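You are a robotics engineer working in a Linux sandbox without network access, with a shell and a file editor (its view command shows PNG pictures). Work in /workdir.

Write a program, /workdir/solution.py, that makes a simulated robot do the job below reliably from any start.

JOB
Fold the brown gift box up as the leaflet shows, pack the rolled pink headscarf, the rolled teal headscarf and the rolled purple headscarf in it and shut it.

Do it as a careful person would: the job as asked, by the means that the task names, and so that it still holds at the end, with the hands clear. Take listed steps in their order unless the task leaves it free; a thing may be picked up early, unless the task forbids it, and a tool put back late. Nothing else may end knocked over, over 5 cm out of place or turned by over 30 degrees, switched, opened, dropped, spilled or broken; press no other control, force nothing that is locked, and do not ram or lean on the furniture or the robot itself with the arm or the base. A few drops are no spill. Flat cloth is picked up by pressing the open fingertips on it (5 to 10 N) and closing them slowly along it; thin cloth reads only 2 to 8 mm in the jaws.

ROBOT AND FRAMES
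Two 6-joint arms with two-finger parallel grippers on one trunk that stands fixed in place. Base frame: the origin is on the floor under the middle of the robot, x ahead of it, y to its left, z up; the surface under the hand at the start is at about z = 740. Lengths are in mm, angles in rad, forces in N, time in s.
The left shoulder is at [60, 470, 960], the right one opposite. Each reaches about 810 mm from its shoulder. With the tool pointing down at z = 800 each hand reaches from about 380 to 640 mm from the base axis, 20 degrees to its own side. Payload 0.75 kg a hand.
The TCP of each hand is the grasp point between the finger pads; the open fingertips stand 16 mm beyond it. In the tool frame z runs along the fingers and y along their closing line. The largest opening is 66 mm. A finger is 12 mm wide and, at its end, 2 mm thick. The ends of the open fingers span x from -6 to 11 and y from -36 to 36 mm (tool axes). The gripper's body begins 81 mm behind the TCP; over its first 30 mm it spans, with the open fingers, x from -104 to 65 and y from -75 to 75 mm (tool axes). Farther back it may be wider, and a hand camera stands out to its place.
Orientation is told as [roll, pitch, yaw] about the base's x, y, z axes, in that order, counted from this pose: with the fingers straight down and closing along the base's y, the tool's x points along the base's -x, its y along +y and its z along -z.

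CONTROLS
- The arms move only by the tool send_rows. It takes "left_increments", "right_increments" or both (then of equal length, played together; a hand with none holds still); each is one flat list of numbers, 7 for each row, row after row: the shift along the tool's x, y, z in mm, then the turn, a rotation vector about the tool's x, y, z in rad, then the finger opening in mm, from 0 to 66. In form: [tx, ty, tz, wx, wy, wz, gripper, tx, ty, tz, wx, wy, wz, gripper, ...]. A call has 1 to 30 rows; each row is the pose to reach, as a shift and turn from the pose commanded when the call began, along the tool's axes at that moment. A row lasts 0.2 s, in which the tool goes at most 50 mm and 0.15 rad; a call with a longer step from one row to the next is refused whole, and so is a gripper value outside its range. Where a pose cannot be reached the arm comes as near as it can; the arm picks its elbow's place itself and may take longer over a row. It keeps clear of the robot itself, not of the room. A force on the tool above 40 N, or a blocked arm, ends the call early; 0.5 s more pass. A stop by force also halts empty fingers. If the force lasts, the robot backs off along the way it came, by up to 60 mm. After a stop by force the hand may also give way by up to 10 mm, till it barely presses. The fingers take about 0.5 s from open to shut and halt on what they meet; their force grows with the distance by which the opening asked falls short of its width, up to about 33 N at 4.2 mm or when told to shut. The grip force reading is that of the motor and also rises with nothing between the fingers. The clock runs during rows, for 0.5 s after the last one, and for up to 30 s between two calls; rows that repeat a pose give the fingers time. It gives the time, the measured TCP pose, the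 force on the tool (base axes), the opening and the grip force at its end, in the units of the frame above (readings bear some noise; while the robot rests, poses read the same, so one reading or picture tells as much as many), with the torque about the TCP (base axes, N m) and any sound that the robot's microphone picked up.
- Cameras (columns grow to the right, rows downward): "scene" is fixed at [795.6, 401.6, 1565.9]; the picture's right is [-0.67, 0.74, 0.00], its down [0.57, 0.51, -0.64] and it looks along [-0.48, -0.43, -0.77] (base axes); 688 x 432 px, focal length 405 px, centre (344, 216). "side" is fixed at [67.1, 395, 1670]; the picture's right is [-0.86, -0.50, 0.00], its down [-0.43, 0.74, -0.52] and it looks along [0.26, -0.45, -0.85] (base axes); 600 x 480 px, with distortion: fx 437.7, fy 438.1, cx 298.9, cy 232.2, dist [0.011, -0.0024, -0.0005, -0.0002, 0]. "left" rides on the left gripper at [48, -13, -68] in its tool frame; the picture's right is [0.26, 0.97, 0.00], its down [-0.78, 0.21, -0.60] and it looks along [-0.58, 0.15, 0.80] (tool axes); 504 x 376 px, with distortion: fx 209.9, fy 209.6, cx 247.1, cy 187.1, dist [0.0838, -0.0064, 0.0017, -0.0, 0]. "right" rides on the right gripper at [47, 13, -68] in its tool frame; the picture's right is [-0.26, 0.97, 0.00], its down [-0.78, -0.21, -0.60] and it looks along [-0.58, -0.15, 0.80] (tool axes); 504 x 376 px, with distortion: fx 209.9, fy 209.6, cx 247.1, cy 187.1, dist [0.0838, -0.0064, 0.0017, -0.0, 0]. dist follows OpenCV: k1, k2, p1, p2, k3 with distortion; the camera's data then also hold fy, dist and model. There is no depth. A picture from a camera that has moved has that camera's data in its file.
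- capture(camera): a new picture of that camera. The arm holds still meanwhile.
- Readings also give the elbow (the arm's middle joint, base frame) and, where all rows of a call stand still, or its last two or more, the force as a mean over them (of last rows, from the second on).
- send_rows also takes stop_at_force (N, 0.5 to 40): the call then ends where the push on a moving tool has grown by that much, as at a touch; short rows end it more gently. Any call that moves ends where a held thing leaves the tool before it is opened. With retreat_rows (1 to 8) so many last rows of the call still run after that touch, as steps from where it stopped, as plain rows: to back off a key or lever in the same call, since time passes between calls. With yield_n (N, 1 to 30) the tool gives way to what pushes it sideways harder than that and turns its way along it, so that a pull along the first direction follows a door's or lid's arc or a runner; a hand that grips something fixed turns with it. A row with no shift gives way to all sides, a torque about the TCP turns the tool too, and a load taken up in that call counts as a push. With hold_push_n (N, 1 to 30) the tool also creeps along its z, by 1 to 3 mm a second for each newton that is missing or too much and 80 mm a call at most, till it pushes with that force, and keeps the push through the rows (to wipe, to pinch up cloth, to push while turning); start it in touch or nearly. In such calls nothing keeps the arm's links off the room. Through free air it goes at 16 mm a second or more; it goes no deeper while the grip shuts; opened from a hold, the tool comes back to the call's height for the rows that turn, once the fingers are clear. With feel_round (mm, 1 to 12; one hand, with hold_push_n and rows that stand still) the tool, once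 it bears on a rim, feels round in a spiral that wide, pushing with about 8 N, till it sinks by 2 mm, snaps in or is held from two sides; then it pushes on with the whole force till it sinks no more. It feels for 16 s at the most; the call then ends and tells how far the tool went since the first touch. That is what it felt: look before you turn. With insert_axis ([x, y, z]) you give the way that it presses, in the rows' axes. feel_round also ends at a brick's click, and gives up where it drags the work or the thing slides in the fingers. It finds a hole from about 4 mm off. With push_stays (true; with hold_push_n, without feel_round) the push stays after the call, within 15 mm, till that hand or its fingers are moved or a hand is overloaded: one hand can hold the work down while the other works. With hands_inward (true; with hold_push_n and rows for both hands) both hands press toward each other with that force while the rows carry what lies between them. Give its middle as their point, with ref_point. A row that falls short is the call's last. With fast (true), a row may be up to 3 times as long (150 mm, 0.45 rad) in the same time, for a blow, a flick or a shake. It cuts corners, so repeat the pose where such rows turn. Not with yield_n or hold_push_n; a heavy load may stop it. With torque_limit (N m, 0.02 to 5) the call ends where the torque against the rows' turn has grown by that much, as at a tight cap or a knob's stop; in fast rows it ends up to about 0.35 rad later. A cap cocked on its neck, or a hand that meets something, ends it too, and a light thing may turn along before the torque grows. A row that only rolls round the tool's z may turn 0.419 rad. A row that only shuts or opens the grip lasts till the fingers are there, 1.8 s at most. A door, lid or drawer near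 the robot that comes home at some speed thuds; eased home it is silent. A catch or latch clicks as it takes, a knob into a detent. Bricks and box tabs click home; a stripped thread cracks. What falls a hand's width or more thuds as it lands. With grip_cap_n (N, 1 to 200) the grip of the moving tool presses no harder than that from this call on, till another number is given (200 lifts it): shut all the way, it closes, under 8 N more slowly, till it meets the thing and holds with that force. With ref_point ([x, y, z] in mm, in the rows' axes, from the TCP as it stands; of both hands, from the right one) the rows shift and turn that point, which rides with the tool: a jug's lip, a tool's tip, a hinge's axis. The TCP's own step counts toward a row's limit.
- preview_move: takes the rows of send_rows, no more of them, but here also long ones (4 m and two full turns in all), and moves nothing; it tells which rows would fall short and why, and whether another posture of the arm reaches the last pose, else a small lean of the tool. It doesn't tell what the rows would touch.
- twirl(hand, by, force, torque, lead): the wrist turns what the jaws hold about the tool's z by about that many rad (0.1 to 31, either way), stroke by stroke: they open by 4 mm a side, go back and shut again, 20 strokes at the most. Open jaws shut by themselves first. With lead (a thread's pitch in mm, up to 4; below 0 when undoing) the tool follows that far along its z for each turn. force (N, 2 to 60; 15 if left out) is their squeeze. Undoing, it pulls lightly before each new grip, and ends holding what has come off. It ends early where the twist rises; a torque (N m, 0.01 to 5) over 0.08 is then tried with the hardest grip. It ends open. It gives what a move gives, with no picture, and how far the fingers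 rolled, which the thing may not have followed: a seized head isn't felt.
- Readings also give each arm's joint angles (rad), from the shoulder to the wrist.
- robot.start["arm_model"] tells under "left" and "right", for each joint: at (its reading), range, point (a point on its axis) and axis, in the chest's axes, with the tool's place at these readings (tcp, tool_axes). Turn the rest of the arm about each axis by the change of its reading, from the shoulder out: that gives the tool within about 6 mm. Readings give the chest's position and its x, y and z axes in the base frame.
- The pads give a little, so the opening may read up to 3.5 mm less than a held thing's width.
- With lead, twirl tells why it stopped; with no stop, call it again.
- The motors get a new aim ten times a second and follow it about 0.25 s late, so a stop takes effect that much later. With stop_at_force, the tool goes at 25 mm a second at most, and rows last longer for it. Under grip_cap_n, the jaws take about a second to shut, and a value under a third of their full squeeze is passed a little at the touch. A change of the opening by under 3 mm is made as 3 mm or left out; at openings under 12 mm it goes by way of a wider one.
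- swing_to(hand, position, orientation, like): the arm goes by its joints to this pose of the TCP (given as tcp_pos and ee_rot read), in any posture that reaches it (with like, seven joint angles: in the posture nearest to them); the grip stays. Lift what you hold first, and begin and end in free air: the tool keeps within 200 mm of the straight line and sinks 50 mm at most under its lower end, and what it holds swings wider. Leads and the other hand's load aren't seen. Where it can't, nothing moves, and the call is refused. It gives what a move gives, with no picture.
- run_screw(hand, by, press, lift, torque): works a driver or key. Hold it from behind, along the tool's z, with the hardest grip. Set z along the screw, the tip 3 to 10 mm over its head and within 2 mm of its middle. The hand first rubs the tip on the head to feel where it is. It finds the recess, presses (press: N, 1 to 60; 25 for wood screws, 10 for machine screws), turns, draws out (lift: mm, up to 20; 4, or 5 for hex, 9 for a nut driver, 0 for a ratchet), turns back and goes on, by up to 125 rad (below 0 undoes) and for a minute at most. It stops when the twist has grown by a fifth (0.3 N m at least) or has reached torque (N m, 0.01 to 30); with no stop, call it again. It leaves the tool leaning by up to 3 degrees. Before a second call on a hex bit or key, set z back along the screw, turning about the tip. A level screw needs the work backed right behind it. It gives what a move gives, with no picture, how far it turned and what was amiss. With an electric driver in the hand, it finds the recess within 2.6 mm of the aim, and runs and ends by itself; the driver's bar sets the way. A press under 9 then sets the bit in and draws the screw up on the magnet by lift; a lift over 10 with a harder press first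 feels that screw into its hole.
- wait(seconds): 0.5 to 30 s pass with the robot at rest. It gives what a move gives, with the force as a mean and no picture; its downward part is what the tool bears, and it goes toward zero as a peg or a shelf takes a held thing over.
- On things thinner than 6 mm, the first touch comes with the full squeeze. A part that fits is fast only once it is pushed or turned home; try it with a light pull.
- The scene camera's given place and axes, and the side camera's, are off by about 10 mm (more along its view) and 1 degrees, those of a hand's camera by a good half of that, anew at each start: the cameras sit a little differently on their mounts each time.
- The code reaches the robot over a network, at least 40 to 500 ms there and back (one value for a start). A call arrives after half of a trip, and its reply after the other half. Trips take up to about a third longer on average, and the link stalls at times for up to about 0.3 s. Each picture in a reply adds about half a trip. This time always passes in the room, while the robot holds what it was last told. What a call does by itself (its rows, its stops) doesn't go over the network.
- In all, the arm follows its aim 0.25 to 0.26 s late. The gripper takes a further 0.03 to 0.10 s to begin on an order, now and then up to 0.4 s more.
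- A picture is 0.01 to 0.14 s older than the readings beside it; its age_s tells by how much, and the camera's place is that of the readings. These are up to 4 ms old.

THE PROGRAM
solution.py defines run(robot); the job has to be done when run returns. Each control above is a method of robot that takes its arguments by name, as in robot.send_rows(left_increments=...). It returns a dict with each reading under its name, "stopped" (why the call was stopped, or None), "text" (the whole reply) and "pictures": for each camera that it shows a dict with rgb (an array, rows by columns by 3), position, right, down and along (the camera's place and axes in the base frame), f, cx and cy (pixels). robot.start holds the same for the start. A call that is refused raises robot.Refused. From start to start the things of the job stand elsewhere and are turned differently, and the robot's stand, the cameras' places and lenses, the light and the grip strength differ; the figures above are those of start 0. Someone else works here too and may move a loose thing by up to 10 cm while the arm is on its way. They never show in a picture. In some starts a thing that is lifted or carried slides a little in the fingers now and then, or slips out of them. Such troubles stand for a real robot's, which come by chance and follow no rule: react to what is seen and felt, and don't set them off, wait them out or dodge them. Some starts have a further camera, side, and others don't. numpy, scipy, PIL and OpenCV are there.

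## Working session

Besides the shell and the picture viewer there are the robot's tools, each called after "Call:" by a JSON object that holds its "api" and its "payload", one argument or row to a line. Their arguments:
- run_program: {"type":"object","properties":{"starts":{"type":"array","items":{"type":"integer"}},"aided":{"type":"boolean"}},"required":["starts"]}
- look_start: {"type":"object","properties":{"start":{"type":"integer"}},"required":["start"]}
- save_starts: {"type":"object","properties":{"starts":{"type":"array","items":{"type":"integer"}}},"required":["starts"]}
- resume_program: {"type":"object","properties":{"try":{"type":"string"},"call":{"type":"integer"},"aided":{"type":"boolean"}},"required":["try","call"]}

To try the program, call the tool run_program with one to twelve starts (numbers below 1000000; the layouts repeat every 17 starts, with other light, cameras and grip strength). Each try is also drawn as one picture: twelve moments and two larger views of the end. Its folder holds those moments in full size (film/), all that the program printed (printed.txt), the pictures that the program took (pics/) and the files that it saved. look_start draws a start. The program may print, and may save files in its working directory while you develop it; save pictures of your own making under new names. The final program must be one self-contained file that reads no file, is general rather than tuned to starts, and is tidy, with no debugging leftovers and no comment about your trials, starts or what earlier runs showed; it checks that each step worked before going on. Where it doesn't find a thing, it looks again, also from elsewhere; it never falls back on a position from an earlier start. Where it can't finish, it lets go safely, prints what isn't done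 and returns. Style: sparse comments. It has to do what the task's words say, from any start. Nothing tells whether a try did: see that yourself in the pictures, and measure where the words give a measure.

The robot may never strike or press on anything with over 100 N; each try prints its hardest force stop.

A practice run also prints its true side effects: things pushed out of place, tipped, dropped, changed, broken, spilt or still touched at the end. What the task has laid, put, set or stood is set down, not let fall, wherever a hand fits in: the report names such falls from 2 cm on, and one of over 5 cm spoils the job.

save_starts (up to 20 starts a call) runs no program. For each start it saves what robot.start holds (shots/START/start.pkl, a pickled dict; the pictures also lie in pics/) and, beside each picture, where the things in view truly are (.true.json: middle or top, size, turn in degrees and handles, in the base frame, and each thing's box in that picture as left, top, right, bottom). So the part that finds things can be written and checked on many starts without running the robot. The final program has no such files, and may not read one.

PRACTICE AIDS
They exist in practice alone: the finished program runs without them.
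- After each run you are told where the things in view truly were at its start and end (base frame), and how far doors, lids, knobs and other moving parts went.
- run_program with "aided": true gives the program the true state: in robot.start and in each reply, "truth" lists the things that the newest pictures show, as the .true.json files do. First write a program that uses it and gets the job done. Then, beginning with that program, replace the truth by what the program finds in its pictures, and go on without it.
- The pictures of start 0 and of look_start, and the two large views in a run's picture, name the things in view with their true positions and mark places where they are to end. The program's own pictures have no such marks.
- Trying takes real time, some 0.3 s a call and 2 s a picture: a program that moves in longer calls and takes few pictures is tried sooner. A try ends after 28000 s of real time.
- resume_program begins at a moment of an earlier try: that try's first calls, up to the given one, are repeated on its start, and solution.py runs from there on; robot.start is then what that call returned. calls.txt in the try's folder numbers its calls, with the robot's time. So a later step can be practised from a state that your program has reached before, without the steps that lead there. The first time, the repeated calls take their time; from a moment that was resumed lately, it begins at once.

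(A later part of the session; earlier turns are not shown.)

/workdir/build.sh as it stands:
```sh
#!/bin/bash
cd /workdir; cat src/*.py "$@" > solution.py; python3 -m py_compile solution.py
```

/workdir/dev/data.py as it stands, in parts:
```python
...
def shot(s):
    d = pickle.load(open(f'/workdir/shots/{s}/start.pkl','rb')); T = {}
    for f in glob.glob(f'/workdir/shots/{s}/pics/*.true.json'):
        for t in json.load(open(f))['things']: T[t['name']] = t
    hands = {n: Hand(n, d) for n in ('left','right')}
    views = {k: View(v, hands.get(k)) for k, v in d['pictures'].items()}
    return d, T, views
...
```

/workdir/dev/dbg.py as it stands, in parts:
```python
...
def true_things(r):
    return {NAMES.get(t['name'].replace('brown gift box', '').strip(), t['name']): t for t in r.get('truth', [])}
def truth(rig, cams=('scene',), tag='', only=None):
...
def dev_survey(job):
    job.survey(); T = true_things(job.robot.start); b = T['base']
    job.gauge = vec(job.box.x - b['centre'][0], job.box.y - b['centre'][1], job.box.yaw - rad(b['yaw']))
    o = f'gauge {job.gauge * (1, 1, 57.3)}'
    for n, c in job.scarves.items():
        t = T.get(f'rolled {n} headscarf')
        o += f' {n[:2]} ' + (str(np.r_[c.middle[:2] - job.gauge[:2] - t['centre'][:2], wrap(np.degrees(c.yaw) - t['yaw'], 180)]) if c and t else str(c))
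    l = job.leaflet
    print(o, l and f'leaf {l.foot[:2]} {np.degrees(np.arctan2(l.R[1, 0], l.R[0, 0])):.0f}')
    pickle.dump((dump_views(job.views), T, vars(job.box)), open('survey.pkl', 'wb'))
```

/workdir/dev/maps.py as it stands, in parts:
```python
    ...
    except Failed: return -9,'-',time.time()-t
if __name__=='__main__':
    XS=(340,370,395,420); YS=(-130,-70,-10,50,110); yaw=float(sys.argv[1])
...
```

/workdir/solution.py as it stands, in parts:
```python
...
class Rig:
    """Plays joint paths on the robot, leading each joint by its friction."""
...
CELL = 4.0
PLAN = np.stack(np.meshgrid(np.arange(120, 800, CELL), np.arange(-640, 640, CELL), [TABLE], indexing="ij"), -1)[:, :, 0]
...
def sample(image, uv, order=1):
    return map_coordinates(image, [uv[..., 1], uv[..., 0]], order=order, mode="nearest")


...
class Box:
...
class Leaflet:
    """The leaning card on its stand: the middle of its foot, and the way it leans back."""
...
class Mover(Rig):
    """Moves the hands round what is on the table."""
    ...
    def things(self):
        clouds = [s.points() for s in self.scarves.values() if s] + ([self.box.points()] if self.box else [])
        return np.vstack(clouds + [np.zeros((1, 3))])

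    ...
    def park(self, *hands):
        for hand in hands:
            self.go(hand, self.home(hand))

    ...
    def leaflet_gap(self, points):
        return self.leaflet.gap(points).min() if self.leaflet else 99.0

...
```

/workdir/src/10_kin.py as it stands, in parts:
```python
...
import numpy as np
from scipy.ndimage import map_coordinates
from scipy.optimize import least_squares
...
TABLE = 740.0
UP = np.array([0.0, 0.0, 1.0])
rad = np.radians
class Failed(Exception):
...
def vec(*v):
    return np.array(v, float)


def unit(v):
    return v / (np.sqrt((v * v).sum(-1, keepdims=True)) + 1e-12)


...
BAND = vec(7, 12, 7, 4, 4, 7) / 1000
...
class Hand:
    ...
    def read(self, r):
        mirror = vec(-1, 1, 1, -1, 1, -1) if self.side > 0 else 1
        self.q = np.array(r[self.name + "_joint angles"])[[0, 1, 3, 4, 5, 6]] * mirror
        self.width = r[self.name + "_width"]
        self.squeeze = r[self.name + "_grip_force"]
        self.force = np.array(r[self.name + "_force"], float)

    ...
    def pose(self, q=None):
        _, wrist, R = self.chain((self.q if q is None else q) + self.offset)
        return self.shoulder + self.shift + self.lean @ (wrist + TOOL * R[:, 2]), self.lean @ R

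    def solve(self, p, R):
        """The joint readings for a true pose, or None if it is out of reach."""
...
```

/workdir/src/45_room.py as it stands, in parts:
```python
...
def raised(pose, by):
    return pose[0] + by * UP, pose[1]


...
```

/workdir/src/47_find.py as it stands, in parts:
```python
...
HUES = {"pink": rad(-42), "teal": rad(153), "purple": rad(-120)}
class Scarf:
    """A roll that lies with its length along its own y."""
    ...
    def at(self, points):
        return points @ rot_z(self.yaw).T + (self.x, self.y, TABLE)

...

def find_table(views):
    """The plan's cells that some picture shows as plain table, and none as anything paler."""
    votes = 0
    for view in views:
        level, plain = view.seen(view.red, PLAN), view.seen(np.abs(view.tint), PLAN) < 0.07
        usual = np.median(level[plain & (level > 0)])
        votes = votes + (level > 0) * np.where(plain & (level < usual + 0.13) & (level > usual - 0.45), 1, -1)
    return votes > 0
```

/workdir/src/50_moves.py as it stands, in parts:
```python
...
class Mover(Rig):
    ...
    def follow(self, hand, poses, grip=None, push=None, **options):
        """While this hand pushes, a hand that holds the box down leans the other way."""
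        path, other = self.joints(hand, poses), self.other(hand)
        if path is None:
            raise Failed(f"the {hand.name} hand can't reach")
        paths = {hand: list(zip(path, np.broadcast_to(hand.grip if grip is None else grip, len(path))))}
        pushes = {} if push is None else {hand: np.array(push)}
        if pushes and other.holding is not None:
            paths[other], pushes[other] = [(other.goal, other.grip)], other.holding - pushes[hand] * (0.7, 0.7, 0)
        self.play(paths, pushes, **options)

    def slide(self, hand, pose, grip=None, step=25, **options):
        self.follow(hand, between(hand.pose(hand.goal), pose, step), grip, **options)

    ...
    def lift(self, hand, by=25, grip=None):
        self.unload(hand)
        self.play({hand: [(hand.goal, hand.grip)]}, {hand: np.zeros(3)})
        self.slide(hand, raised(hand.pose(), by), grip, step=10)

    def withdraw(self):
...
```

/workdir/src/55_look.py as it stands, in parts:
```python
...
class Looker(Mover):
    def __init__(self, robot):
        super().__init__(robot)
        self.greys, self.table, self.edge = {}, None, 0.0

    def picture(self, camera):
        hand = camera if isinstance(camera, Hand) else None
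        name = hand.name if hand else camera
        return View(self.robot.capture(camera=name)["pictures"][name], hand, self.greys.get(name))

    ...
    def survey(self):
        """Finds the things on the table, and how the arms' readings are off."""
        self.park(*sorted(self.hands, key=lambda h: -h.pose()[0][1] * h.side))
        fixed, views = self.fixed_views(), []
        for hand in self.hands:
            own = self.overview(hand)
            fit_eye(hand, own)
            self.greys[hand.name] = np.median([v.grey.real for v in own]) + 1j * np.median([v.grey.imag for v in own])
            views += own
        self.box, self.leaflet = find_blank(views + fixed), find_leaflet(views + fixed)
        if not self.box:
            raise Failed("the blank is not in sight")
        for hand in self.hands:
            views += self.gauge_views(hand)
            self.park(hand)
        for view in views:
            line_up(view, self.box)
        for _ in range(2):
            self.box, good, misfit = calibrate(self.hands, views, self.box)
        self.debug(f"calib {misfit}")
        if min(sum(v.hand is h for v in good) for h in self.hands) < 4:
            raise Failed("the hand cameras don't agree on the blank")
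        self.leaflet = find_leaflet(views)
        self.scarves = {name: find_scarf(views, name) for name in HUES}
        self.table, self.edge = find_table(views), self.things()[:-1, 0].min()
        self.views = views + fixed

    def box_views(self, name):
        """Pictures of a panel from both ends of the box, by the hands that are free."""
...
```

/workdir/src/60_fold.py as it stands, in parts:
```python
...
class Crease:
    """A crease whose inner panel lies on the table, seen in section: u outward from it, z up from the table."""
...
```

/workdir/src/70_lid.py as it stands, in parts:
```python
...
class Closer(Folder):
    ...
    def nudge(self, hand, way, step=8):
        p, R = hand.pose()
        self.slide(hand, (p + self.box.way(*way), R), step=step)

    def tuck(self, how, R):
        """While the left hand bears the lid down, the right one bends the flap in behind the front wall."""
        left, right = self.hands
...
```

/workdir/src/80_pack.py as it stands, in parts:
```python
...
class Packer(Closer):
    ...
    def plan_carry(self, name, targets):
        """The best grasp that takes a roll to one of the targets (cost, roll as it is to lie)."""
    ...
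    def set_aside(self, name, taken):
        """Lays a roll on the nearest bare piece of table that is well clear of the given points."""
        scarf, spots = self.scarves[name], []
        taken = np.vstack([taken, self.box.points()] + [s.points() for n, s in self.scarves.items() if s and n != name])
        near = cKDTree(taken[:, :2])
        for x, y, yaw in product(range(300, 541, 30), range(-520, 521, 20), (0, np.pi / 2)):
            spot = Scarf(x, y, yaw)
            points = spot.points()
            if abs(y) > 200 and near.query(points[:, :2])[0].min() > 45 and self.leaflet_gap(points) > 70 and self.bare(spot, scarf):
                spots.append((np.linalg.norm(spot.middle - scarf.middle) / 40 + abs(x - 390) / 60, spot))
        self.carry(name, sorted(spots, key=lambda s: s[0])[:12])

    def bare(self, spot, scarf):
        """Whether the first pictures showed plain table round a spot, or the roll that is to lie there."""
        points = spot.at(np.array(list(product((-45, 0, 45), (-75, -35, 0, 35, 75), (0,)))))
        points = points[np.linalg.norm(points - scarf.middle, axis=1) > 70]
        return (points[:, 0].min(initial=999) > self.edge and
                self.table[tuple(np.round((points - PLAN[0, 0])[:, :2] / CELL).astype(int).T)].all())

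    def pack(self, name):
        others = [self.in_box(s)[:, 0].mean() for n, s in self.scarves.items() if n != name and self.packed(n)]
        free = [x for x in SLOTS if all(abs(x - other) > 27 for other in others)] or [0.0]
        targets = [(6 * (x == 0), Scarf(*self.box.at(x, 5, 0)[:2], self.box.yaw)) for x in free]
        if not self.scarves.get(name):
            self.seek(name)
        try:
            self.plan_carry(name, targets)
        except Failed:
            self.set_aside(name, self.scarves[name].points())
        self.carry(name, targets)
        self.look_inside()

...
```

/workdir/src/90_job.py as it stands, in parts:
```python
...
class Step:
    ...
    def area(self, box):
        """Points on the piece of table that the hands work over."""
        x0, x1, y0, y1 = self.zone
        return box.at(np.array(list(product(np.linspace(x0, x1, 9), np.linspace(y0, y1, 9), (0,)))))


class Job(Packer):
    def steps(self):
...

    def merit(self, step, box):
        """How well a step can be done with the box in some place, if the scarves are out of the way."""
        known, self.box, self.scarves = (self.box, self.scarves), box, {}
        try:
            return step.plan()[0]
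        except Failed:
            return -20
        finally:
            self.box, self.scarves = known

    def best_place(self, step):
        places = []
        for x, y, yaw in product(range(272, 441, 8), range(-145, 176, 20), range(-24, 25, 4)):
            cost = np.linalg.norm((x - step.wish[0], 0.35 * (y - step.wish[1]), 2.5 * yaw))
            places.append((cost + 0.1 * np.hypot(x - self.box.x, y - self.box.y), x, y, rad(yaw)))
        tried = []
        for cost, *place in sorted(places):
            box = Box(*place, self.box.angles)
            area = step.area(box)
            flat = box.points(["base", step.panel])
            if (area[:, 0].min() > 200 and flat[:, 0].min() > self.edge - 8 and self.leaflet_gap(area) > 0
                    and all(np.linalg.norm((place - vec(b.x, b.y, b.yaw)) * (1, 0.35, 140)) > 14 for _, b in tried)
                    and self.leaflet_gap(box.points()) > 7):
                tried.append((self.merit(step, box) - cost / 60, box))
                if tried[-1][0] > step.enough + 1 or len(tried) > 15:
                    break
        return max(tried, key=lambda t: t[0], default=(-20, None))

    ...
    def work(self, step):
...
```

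View /tmp/m.png

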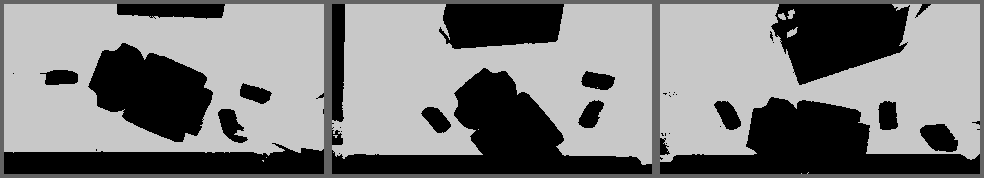

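```bash
cd /workdir && python3 - <<'EOF'
p='src/47_find.py'; s=open(p).read()
s=s.replace('''def find_table(views):
    """The plan's cells that some picture shows as plain table, and none as anything paler."""''','''def find_table(views, things):
    """The plan's cells that the pictures show as plain table, or that lie under the things' points."""''')
s=s.replace('''    return votes > 0
''','''    gap = cKDTree(things[:, :2]).query(PLAN[..., :2])[0]
    return binary_closing(votes > 0, iterations=2) | (gap < 40) & (PLAN[..., 0] > things[:, 0].min() - 10)
''')
open(p,'w').write(s)
p='src/10_kin.py'; s=open(p).read()
s=s.replace("import map_coordinates","import binary_closing, map_coordinates"); open(p,'w').write(s)
p='src/55_look.py'; s=open(p).read()
s=s.replace("self.greys, self.table, self.edge = {}, None, 0.0","self.greys, self.table = {}, None")
s=s.replace("        self.table, self.edge = find_table(views), self.things()[:-1, 0].min()","        self.table = find_table(views, self.things()[:-1])")
s=s.replace('''    def picture(''','''    def on_table(self, points):
        return sample(self.table.astype(np.uint8), (points - PLAN[0, 0])[:, 1::-1] / CELL, 0).all()

    def picture(''')
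open(p,'w').write(s)
p='src/80_pack.py'; s=open(p).read()
i=s.index('    def bare('); j=s.index('    def pack(')
s=s[:i]+s[j:]
s=s.replace('''            if abs(y) > 200 and near.query(points[:, :2])[0].min() > 45 and self.leaflet_gap(points) > 70 and self.bare(spot, scarf):
''','''            if (near.query(points[:, :2])[0].min() > 45 and self.leaflet_gap(points) > 70
                    and self.on_table(spot.at(Scarf.SKIN * (2, 1.4, 0)))):
''')
open(p,'w').write(s)
p='src/90_job.py'; s=open(p).read()
s=s.replace('''            flat = box.points(["base", step.panel])
            if (area[:, 0].min() > 200 and flat[:, 0].min() > self.edge - 8 and self.leaflet_gap(area) > 0
''','''            if (area[:, 0].min() > 200 and self.leaflet_gap(area) > 0 and self.borne(step, box)
''')
s=s.replace('''    def merit(self, step, box):''','''    def borne(self, step, box):
        """Whether the table lies under the base, and under the fingers that are to take a panel up."""
        points = box.points(["base", step.panel])
        return self.on_table(points[points[:, 2] < TABLE + 9] - (10, 0, 0))

    def merit(self, step, box):''')
s=s.replace("            return step.plan()[0]\n","            return step.plan()[0] - 10 * (not self.borne(step, box))\n")
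open(p,'w').write(s)
EOF
cat > dev/dry.py <<'EOF'
import sys; sys.path.insert(0,'/workdir/dev')
from data import *
import solution as S, multiprocessing as mp, traceback, io, contextlib
LEAF={0:(646,44,-12),1:(647,-26,-15),2:(707,15,18),3:(743,-24,-2),4:(680,14,13),5:(672,120,13),6:(553,94,4),7:(635,90,-19),8:(636,-150,-15),9:(500,-25,5),10:(590,218,-5),11:(535,60,11),12:(496,-16,-3),13:(629,-53,4),14:(536,-121,18),15:(670,-73,-3),16:(681,-60,-9)}
class Fake:
    class Refused(Exception): pass
    def __init__(s,d): s.start=d; s.r=dict(d,stopped=None,text='',truth=[]); s.n=0
    def __getattr__(s,n):
        def f(**k): s.n+=1; return s.r
        return f
def note(self,reply):
    for h in self.hands: h.q=h.aimed+h.sag-BAND*h.way-h.load; h.width=max(h.grip,40*h.laden); h.force=np.zeros(3)
    return reply
Rig.note=note; Mover.press=lambda s,h,f: f; Mover.debug=lambda *a,**k: None; Rig.realign=lambda s: None
Looker.picture=lambda s,c: s
def locate(s,name):
    n=len(s.box_views(name))
    if n<2: print(f'[{name}: {n} views]',end=' ')
Looker.locate=locate
def one(k):
    d,T,_=shot(k); job=Job(Fake(d)); b=T['brown gift box']; job.box=Box(*b['centre'][:2],rad(b['yaw'])); l=LEAF[k%17]; job.leaflet=Leaflet(l[0],l[1],rad(l[2]))
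    job.scarves={n:Scarf(*T[f'rolled {n} headscarf']['centre'][:2],rad(T[f'rolled {n} headscarf']['yaw'])) for n in HUES}
    job.table=(PLAN[...,0]>job.things()[:-1,0].min()-20)&(abs(PLAN[...,1])<600)
    S.find_scarf=lambda v,n: job.scarves[n] and Scarf(**vars(job.scarves[n]))
    out=io.StringIO(); t=time.time()
    od,oc=job.drag,job.carry
    job.drag=lambda tr,av:(print(f'>{tr[-1].x:.0f},{tr[-1].y:.0f},{tr[-1].yaw*57.3:.0f}',end=' '),od(tr,av))
    def carry(n,tg):
        s,a,b=job.plan_carry(n,tg); print(f'{n[:2]}{a.hand.name[0].upper()}{a.how[:2]}{s:.0f}@{b.how.x:.0f},{b.how.y:.0f}'.replace(' ',''),end=' '); oc(n,tg)
    job.carry=carry
    with contextlib.redirect_stdout(out):
        try:
            job.park(*job.hands)
            for st in job.steps():
                if st.plan:
                    a=st.act; st.act=lambda a=a,st=st:(print(f'{st.plan()[0]:.0f}',end=' '),a())
                job.work(st)
        except Exception as e: print('FAIL',st.title,e, '' if isinstance(e,Failed) else traceback.format_exc()[-700:])
    return f'{k:2}: {out.getvalue()} {job.robot.n}c {time.time()-t:.0f}s'
if __name__=='__main__':
    with mp.Pool() as P:
        for o in P.imap(one,[int(a) for a in sys.argv[1:]] or range(17)): print(o,flush=True)
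EOF
./build.sh; timeout 570 python3 dev/dry.py 4 12 5 9
```

```text
 4: 6 >400,-25,0 11 7 7 >392,-25,0 4 5 teR[0,0]12@390,-400 0 >392,-25,0 puR[0,0]11@540,-340 5 12 >392,-65,0 10 folding in the near wing: the right hand can't reach
13 11 piL[-24,0]9@285,-138 teR[0,0]13@391,-138 puR[0,0]7@338,-138  676c 34s
12: 10 piL[0,0]12@390,460 teR[0,0]9@450,-420 >392,95,-4 raising the near side: the right hand can't reach
10 >344,35,-8 5 6 >376,-25,4 5 5 >384,75,0 -0 >376,-5,4 5 12 >384,-85,-4 folding in the near wing: no room for both hands
>384,-85,-4 folding in the near wing: no room for both hands
>384,-85,-4 folding in the near wing: no room for both hands
>384,-85,-4 folding in the near wing: no room for both hands
>384,-85,-4 folding in the near wing: no room for both hands
FAIL folding in the near wing five attempts failed 
 503c 70s
 5: teR[0,0]9@390,-400 puR[0,0]7@390,-500 >368,-25,0 7 >392,-25,0 10 6 7 >392,-25,0 4 5 0 3 rolling the front wall in: the right hand can't reach
3 rolling the front wall in: the right hand can't reach
3 rolling the front wall in: the right hand can't reach
3 rolling the front wall in: the right hand can't reach
3 rolling the front wall in: the right hand can't reach
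FAIL rolling the front wall in five attempts failed 
 623c 23s
 9: 14 raising the near side: no room for both hands
raising the near side: no room for both hands
raising the near side: no room for both hands
raising the near side: no room for both hands
raising the near side: no room for both hands
FAIL raising the near side five attempts failed 
 75c 13s
```

```bash
cd /workdir && python3 - <<'EOF'
p='src/90_job.py'; s=open(p).read()
s=s.replace('''            area = step.area(box)
            if (area[:, 0].min() > 200 and self.leaflet_gap(area) > 0 and self.borne(step, box)
                    and all(np.linalg.norm((place - vec(b.x, b.y, b.yaw)) * (1, 0.35, 140)) > 14 for _, b in tried)
                    and self.leaflet_gap(box.points()) > 7):
''','''            if (self.rim_free(step.panel, box) and self.leaflet_gap(box.points()) > 6 and self.borne(step, box)
                    and all(np.linalg.norm((place - vec(b.x, b.y, b.yaw)) * (1, 0.35, 140)) > 7 + len(tried) / 2 for _, b in tried)):
''').replace("len(tried) > 15","len(tried) > 24").replace("range(272, 441, 8)","range(272, 441, 6)")
s=s.replace('''    def merit(self, step, box):''','''    def rim_free(self, name, box):
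        if "side" not in name and "wing" not in name:
            return True
        crease = Crease(box, name)
        rim = np.array([crease.at(crease.width, 0, 0.6 * side * min(crease.half, 50)) for side in (-1, 1)])
        return any(p[0] > 234 and self.leaflet_gap(p[None] + 30 * crease.out) > 0 for p in rim)

    def merit(self, step, box):''')
open(p,'w').write(s)
p='src/50_moves.py'; s=open(p).read()
s=s.replace('''        self.slide(hand, raised(hand.pose(), by), grip, step=10)
''','''        p, R = hand.pose()
        home = unit((hand.shoulder - p) * (1, 1, 0))
        ends = [(p + by * (UP + slant * home), R) for slant in (0, 0.1, 0.3, 0.6)]
        self.slide(hand, next((end for end in ends if hand.solve(*end) is not None), ends[0]), grip, step=10)
''')
s=s.replace('''            raise Failed(f"the {hand.name} hand can't reach")''','''            raise Failed(f"the {hand.name} hand can't reach")''')
open(p,'w').write(s)
p='dev/dry.py'; s=open(p).read()
s=s.replace("Looker.picture=","Hand.drift=lambda s: np.zeros(3)\nof=Mover.follow\ndef follow(s,*a,**k):\n    try: of(s,*a,**k)\n    except Failed: print('[UNREACH',[f.name+str(f.lineno) for f in traceback.extract_stack()[-4:-1]],']',end=' '); raise\nMover.follow=follow\nLooker.picture=")
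open(p,'w').write(s)
EOF
./build.sh; timeout 570 python3 dev/dry.py 4 12 5 9
```

```text
 4: 6 11 4 6 5 6 teR[0,0]12@390,-400 puR[0,0]11@540,-340 0 [UNREACH ['sweep1325', 'lift1070', 'slide869'] ] creasing the wall top: the left hand can't reach
[UNREACH ['work1906', 'withdraw1084', 'slide869'] ] [UNREACH ['work1906', 'withdraw1084', 'slide869'] ] [UNREACH ['work1906', 'withdraw1084', 'slide869'] ] 5 10 7 piL[0,0]11@480,380 13 12 piL[0,0]13@348,-37 teR[0,0]13@454,-37 puR[0,0]7@401,-37  575c 25s
12: 10 piL[0,0]12@390,480 >392,115,0 [UNREACH ['drag1027', 'lift1070', 'slide869'] ] raising the near side: the right hand can't reach
[UNREACH ['work1906', 'withdraw1084', 'slide869'] ] [UNREACH ['work1906', 'withdraw1084', 'slide869'] ] [UNREACH ['work1906', 'withdraw1084', 'slide869'] ] 10 >356,55,-8 5 4 3 3 teR[0,0]9@450,-420 1 >380,35,4 5 [UNREACH ['<lambda>42', 'roll1462', 'lock1480'] ] rolling the front wall in: the right hand can't reach
5 [UNREACH ['<lambda>42', 'roll1462', 'lock1480'] ] rolling the front wall in: the right hand can't reach
5 [UNREACH ['<lambda>42', 'roll1462', 'lock1480'] ] rolling the front wall in: the right hand can't reach
5 [UNREACH ['<lambda>42', 'roll1462', 'lock1480'] ] rolling the front wall in: the right hand can't reach
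5 [UNREACH ['<lambda>42', 'roll1462', 'lock1480'] ] rolling the front wall in: the right hand can't reach
FAIL rolling the front wall in five attempts failed 
 619c 35s
 5: teR[0,0]9@390,-400 puR[0,0]7@390,-500 >368,-25,0 7 >398,-25,0 11 6 6 5 6 0 5 11 >398,-65,0 8 13 12 piL[12,0]11@345,-60 teR[0,0]13@451,-60 puR[0,0]7@398,-60  639c 32s
 9: 14 puR[0,14]3@300,-400 >386,-85,12 10 >344,-65,0 6 5 >368,-45,8 5 4 >344,-85,8 1 [UNREACH ['sweep1325', 'lift1070', 'slide869'] ] creasing the wall top: the left hand can't reach
[UNREACH ['work1906', 'withdraw1084', 'slide869'] ] [UNREACH ['work1906', 'withdraw1084', 'slide869'] ] [UNREACH ['work1906', 'withdraw1084', 'slide869'] ] puR[0,0]7@510,-440 3 13 >398,-65,4 7 [UNREACH ['sweep1325', 'lift1070', 'slide869'] ] folding in the near wing: the right hand can't reach
[UNREACH ['work1906', 'withdraw1084', 'slide869'] ] [UNREACH ['work1906', 'withdraw1084', 'slide869'] ] [UNREACH ['work1906', 'withdraw1084', 'slide869'] ] 13 11 piL[0,-7]7@345,-64 teR[0,0]13@451,-56 puR[0,0]7@398,-60  696c 73s
```

```bash
cd /workdir && ls && cat build.sh && wc -l src/* dev/*
```

```text
__pycache__
backup
build.sh
dev
pics
runs
shots
solution.py
src
start0
tab.py
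#!/bin/bash
cd /workdir; cat src/*.py "$@" > solution.py; python3 -m py_compile solution.py
   154 src/10_kin.py
   111 src/20_rig.py
   126 src/30_view.py
   154 src/40_box.py
   133 src/45_room.py
   137 src/47_find.py
   272 src/50_moves.py
   107 src/55_look.py
   289 src/60_fold.py
   148 src/70_lid.py
   154 src/80_pack.py
   125 src/90_job.py
    30 dev/base0.py
    49 dev/base1.py
   240 dev/calib.pkl
    67 dev/cam.py
    29 dev/data.py
   147 dev/dbg.py
    48 dev/dry.py
    36 dev/errfit.py
    12 dev/exp.py
    69 dev/fing.py
    21 dev/kin.py
   137 dev/lib.py
    28 dev/maps.py
    12 dev/mont.py
  2835 total
```

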